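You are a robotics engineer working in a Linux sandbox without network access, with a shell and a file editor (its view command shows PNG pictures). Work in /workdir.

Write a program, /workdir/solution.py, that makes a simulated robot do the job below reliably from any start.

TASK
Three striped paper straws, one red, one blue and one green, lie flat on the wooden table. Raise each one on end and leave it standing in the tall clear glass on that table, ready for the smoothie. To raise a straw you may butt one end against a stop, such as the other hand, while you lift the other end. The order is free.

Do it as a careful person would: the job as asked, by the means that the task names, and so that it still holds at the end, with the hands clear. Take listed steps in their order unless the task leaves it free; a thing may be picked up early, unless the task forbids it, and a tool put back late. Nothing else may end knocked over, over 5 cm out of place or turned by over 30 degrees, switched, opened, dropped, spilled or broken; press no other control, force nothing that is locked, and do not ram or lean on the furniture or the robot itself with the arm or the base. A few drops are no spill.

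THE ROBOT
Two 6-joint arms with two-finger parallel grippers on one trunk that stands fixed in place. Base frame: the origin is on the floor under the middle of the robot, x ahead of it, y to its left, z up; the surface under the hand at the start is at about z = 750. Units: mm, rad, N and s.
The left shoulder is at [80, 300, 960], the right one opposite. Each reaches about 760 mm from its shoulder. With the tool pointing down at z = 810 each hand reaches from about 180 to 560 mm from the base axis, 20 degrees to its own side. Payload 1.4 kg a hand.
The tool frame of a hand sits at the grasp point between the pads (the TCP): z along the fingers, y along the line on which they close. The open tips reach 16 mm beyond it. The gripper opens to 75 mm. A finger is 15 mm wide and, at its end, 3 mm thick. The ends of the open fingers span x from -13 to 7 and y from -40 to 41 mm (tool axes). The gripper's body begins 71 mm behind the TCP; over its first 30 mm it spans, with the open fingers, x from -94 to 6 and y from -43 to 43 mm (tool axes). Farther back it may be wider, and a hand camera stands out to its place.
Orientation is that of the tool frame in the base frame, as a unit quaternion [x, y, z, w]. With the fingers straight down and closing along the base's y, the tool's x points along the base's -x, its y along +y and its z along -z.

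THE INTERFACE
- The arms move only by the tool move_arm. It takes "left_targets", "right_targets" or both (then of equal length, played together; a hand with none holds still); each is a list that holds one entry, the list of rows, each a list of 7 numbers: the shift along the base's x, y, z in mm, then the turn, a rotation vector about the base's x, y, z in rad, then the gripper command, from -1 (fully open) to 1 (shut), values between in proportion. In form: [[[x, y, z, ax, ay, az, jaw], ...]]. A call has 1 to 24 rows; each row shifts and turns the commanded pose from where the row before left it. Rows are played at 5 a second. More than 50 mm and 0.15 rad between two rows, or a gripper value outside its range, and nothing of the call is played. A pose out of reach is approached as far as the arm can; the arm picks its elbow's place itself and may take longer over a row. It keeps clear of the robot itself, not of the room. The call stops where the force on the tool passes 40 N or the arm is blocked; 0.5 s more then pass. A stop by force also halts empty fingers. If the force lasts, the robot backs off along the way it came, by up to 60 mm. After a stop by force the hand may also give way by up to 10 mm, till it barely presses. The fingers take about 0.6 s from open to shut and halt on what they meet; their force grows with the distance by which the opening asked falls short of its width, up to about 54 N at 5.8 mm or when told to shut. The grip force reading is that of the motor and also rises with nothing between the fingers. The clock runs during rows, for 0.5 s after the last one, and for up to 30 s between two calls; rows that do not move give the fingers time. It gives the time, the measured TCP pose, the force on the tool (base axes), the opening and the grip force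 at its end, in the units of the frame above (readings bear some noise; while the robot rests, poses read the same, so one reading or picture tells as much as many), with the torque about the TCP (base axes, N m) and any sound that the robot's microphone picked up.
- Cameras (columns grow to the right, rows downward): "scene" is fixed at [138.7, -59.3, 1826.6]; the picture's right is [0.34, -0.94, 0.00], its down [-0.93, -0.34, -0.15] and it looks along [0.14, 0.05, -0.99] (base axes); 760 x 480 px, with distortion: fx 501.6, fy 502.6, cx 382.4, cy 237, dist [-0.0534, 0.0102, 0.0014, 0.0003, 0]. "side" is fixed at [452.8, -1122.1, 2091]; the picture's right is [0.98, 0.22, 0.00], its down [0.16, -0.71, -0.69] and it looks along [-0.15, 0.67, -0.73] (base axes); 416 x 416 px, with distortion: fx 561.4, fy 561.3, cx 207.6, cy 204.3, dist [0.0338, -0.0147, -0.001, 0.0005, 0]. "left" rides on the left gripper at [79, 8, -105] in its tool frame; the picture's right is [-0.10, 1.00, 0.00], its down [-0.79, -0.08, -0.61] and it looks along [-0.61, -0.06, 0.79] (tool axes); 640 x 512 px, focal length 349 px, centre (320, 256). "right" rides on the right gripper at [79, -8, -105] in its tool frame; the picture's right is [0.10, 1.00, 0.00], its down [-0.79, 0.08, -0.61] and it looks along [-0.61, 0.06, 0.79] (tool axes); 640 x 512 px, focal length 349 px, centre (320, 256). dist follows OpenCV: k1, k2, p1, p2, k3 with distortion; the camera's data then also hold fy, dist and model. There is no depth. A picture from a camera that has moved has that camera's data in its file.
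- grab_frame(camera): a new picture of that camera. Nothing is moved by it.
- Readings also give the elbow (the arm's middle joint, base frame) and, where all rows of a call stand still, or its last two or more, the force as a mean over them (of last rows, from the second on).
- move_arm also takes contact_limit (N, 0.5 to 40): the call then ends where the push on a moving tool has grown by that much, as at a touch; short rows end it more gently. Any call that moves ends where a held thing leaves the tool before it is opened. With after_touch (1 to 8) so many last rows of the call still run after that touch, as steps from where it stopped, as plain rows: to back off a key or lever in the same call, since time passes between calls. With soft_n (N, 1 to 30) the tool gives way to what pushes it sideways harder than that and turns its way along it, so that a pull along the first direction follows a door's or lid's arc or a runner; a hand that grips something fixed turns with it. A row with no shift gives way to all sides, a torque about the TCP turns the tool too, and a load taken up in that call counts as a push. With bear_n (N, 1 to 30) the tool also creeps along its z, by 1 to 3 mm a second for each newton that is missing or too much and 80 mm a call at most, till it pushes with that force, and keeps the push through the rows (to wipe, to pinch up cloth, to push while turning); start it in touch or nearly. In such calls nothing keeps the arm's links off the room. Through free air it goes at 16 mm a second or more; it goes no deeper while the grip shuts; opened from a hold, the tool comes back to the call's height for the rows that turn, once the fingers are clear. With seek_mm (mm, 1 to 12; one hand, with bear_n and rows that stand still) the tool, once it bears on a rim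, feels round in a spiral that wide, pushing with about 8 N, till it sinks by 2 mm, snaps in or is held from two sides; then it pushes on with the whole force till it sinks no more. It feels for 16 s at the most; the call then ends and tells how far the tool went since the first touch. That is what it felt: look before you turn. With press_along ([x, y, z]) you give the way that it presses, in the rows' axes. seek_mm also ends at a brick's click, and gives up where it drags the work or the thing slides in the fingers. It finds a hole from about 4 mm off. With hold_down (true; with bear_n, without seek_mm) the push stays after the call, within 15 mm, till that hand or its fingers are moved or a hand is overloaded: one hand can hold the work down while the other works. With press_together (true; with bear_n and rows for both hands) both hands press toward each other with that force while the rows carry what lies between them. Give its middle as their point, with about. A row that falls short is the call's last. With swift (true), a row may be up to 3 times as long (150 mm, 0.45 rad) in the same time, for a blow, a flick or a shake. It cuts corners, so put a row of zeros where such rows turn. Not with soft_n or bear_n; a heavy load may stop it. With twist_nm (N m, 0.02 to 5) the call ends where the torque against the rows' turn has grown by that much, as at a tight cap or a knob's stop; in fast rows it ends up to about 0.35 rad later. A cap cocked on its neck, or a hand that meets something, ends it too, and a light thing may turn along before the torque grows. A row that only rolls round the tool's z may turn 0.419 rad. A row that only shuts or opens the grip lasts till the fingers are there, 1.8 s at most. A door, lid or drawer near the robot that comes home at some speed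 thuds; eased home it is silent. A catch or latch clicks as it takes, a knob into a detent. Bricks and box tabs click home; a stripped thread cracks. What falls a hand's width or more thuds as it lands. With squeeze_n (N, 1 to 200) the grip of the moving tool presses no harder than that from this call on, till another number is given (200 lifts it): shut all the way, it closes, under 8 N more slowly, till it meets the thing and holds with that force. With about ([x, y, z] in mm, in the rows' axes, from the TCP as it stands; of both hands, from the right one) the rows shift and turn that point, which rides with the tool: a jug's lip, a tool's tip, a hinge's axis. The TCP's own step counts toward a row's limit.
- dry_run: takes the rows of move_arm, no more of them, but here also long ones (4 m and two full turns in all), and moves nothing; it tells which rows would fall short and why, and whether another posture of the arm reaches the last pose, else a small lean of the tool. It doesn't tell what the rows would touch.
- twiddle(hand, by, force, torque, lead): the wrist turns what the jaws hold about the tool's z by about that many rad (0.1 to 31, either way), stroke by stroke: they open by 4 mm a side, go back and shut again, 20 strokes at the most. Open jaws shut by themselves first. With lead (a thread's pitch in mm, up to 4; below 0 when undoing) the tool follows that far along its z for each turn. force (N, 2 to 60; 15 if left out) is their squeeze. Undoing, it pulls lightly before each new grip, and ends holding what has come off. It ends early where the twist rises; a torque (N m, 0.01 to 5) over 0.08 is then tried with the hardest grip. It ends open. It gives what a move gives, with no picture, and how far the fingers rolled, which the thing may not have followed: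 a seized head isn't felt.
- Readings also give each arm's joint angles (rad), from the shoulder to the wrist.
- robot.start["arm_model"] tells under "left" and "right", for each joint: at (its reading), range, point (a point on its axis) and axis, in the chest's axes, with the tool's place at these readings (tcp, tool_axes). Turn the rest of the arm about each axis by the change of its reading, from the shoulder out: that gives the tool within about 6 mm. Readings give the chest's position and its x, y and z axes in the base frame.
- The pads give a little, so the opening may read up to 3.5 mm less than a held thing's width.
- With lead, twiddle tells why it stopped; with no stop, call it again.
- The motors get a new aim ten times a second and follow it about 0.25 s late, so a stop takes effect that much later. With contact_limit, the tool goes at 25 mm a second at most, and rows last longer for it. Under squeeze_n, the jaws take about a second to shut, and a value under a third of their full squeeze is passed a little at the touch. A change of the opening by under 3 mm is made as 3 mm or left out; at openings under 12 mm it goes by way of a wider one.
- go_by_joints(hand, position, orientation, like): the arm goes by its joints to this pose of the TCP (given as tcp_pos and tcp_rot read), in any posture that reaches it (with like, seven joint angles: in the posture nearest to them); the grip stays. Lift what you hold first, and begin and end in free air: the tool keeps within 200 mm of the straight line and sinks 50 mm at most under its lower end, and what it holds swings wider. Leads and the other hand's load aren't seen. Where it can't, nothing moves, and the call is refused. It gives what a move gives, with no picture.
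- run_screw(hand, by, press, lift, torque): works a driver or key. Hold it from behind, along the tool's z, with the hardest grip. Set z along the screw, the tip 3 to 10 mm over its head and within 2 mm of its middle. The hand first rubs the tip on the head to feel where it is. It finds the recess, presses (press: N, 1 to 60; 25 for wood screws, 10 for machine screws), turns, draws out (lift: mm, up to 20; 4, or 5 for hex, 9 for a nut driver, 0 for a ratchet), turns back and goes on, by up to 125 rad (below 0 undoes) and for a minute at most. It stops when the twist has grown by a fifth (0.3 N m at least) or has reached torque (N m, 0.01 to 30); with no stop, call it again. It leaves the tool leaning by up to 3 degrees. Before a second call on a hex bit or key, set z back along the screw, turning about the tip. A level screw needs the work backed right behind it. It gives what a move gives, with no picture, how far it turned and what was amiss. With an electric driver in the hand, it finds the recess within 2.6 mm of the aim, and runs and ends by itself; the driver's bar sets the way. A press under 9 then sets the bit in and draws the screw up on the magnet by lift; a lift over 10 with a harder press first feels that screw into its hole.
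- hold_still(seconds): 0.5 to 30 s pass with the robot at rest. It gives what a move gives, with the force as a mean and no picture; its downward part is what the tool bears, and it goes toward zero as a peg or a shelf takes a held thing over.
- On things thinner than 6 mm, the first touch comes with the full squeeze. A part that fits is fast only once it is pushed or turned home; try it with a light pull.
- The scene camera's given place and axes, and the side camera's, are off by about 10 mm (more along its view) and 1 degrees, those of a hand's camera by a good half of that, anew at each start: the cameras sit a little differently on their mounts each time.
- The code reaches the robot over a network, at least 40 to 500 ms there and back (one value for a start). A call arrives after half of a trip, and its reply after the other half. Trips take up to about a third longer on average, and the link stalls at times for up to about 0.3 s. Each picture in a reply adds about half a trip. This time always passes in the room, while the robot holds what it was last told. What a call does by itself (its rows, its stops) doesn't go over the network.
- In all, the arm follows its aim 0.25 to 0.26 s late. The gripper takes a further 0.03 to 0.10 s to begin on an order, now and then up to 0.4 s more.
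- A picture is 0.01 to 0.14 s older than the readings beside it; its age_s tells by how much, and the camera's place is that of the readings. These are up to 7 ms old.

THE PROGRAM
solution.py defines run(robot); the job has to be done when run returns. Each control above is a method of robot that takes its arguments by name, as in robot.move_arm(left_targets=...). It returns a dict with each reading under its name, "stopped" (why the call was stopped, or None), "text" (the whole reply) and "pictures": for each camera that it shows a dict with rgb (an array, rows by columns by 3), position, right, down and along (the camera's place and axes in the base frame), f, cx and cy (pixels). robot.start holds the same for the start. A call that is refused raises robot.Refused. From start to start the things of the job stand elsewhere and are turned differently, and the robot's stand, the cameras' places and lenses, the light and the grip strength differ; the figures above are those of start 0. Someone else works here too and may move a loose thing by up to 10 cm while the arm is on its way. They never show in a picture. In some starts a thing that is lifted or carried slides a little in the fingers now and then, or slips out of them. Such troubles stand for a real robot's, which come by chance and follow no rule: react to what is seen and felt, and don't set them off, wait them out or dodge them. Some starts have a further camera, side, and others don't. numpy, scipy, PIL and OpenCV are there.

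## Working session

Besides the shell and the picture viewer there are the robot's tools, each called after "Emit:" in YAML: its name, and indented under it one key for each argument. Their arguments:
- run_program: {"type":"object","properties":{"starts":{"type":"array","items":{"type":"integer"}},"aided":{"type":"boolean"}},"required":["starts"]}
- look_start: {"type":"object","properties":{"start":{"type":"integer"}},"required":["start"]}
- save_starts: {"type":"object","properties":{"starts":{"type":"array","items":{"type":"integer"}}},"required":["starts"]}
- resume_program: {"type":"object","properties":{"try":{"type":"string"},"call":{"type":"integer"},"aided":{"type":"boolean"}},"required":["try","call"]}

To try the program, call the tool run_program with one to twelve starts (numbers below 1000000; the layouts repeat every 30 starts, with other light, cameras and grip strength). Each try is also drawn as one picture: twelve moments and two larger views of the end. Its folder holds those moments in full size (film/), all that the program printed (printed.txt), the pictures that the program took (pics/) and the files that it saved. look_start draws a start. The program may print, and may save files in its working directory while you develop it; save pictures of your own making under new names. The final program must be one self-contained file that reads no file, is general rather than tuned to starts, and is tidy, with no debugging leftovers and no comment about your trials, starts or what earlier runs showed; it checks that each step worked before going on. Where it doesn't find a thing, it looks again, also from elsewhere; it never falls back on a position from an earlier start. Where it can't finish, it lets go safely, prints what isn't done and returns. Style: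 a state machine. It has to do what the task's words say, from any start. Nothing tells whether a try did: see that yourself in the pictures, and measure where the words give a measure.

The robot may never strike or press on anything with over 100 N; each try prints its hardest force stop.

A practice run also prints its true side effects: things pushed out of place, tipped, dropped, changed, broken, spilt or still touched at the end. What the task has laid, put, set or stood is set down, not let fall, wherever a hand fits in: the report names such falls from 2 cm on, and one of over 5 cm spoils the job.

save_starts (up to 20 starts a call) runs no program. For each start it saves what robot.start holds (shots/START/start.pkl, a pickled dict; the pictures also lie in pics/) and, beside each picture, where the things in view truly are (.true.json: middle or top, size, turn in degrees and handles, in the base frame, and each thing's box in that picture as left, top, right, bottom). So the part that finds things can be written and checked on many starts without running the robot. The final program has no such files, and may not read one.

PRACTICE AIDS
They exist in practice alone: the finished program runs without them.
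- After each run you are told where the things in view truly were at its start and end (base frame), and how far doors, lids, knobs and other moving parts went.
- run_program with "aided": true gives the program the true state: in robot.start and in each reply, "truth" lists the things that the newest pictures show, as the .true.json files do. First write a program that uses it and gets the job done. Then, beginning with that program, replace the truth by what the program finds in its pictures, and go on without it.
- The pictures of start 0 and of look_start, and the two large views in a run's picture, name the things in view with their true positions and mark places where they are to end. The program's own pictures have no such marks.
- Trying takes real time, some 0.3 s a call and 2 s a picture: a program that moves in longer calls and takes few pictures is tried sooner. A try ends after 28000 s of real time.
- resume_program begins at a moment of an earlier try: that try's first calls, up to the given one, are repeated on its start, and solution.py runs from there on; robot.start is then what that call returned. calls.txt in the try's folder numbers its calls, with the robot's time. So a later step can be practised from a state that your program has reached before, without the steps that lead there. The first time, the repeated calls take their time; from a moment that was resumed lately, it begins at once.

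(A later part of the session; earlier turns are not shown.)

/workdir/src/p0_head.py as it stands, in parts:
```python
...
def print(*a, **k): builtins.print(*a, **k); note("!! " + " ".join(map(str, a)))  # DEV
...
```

View /workdir/v/a.png

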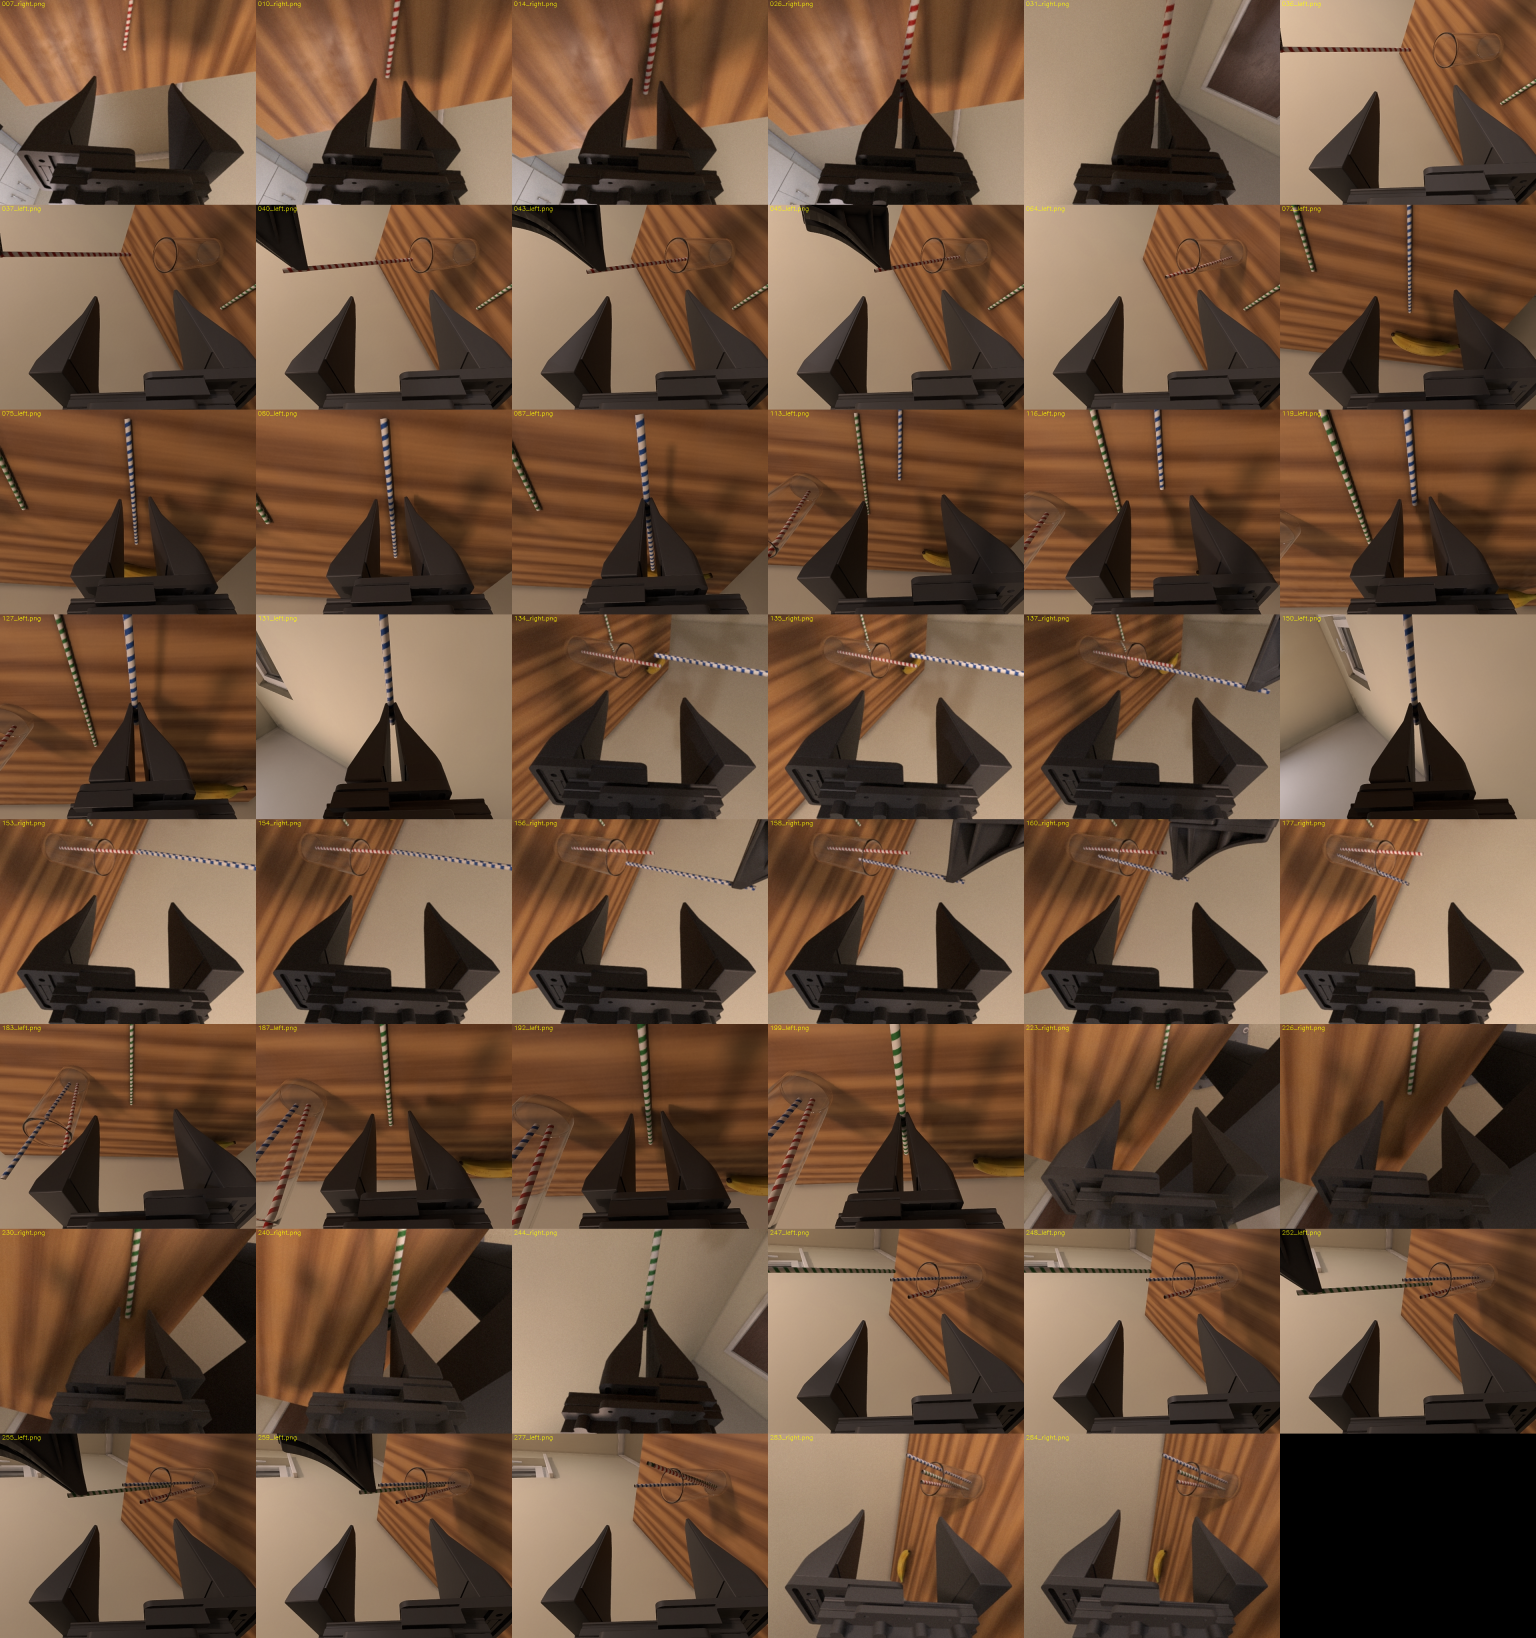

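View /workdir/v/b.png

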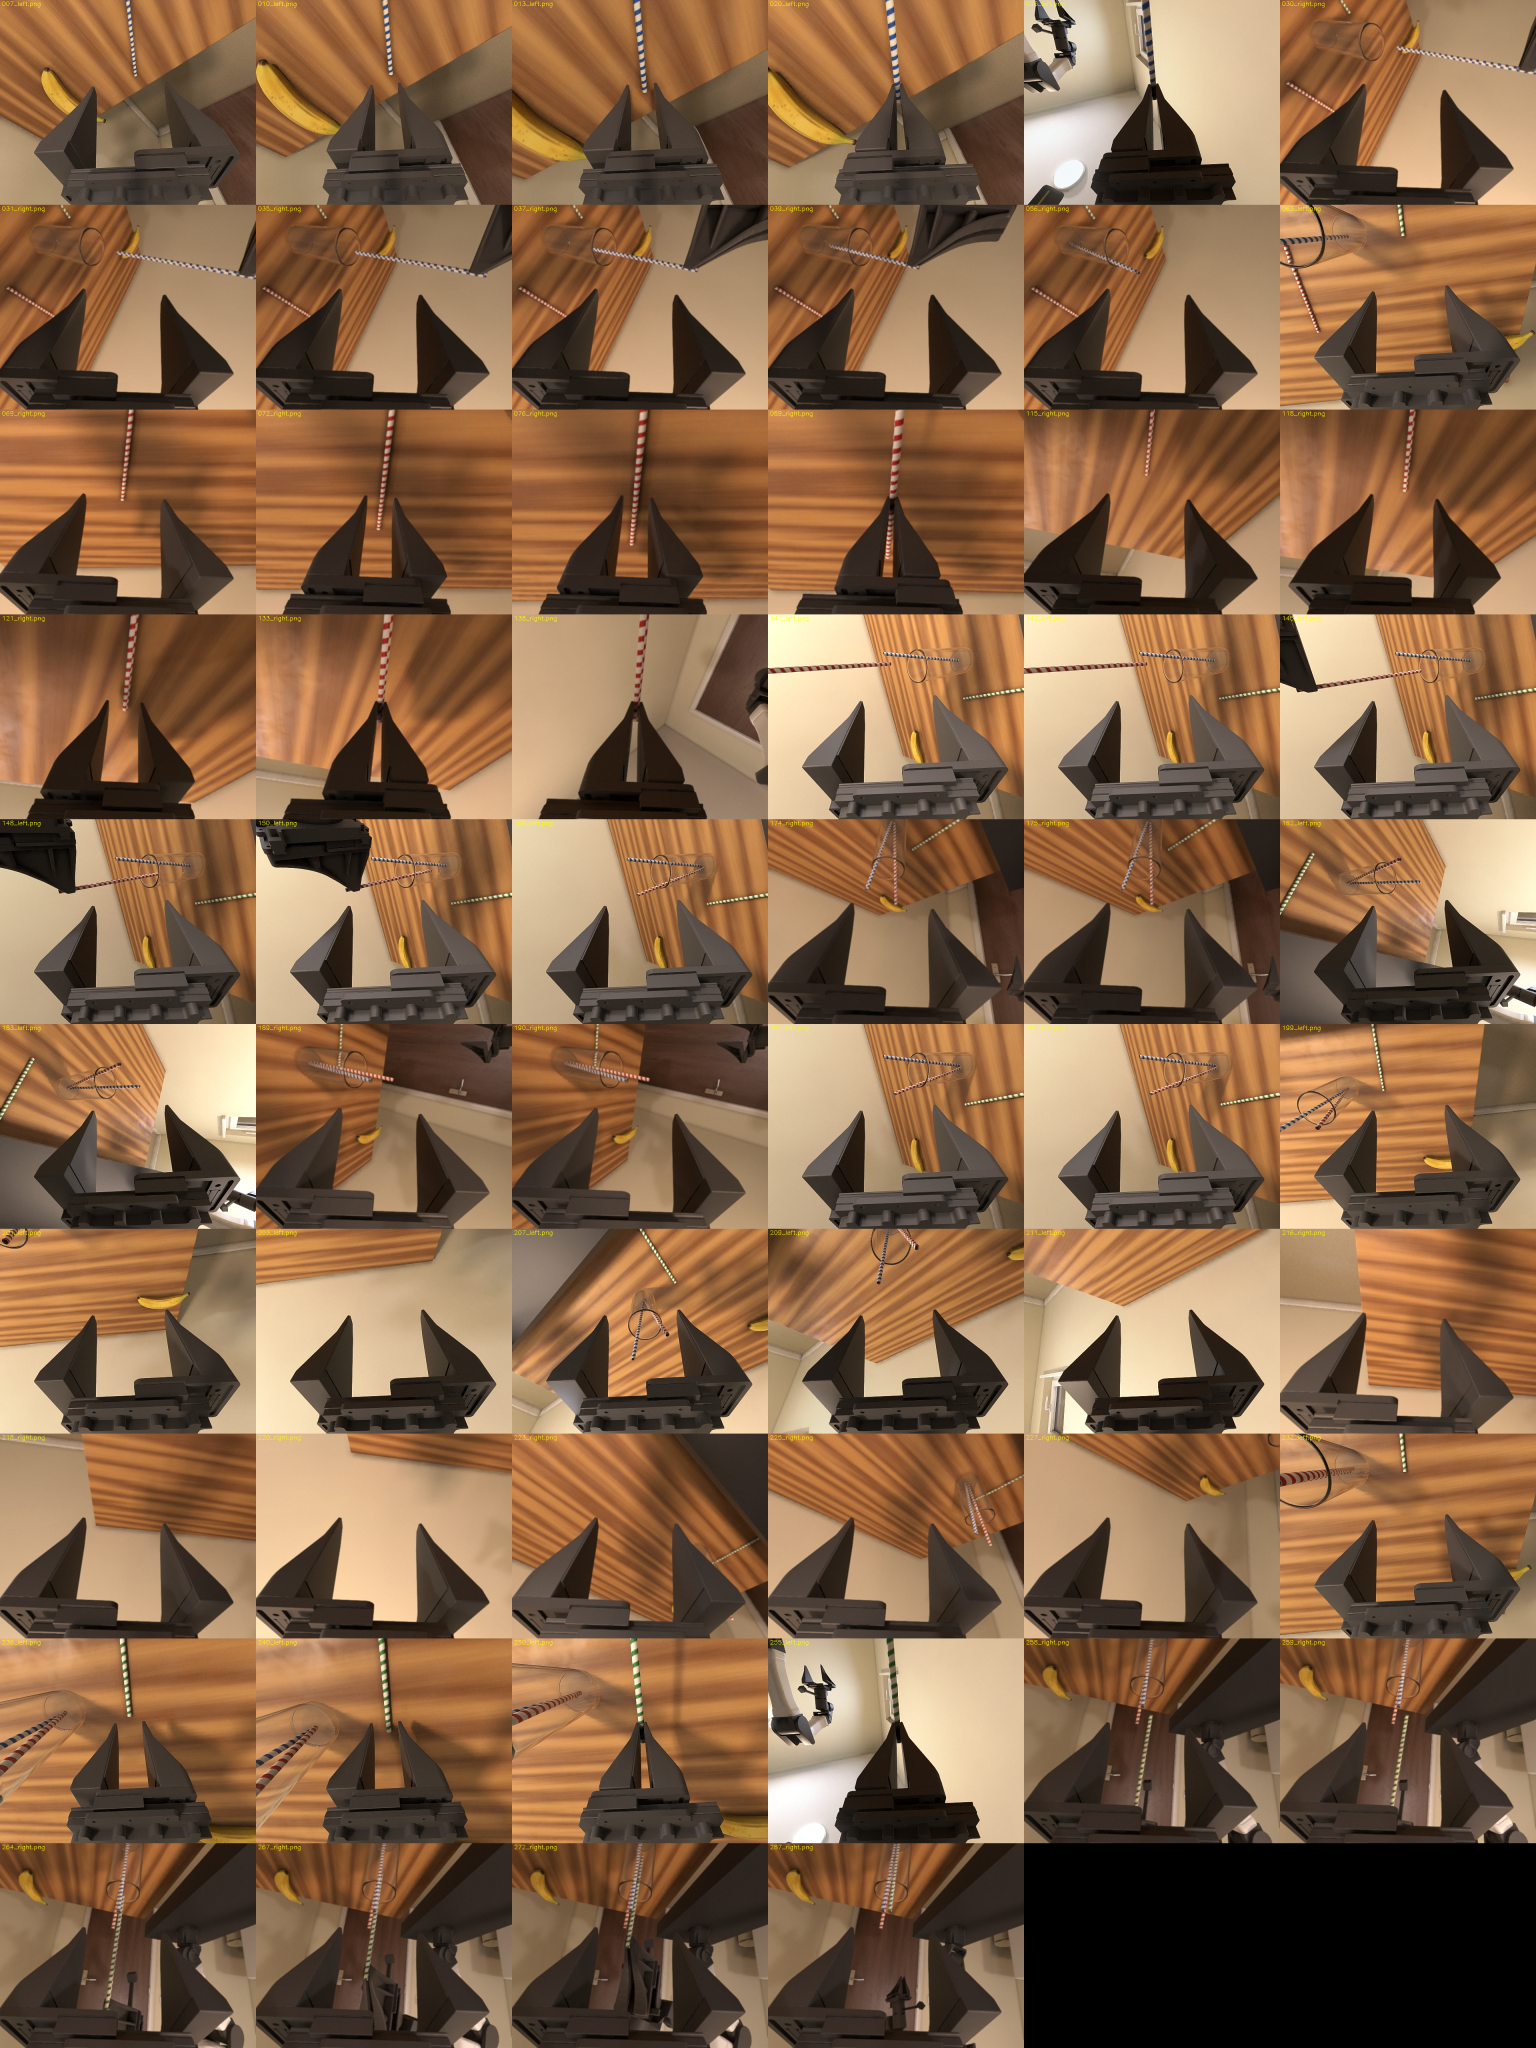

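```bash
cd /workdir && md5sum solution.py final_026.py && wc -l solution.py && python3 -c "import ast;ast.parse(open('solution.py').read());print('parses')" && grep -nE "^(import|from) " solution.py; echo "--- file access / leftovers:"; grep -nEi "open\(|imread|imwrite|pickle|np\.load|np\.save|truth|\bDEV\b|\bTEST\b|debug|todo" solution.py; echo "--- runs:"; ls runs | tail -5
```

```text
acd7d313ba6fff77e3101006b360cba0  solution.py
acd7d313ba6fff77e3101006b360cba0  final_026.py
1695 solution.py
parses
7:from dataclasses import dataclass, replace
8:from enum import Enum, auto
9:from itertools import product
11:import cv2
12:import numpy as np
13:from scipy import ndimage
14:from scipy.optimize import least_squares
15:from scipy.sparse.csgraph import dijkstra
16:from scipy.spatial.transform import Rotation
--- file access / leftovers:
--- runs:
028_start813019
028_start864012
028_start901204
028_start955506
028_start999990
```

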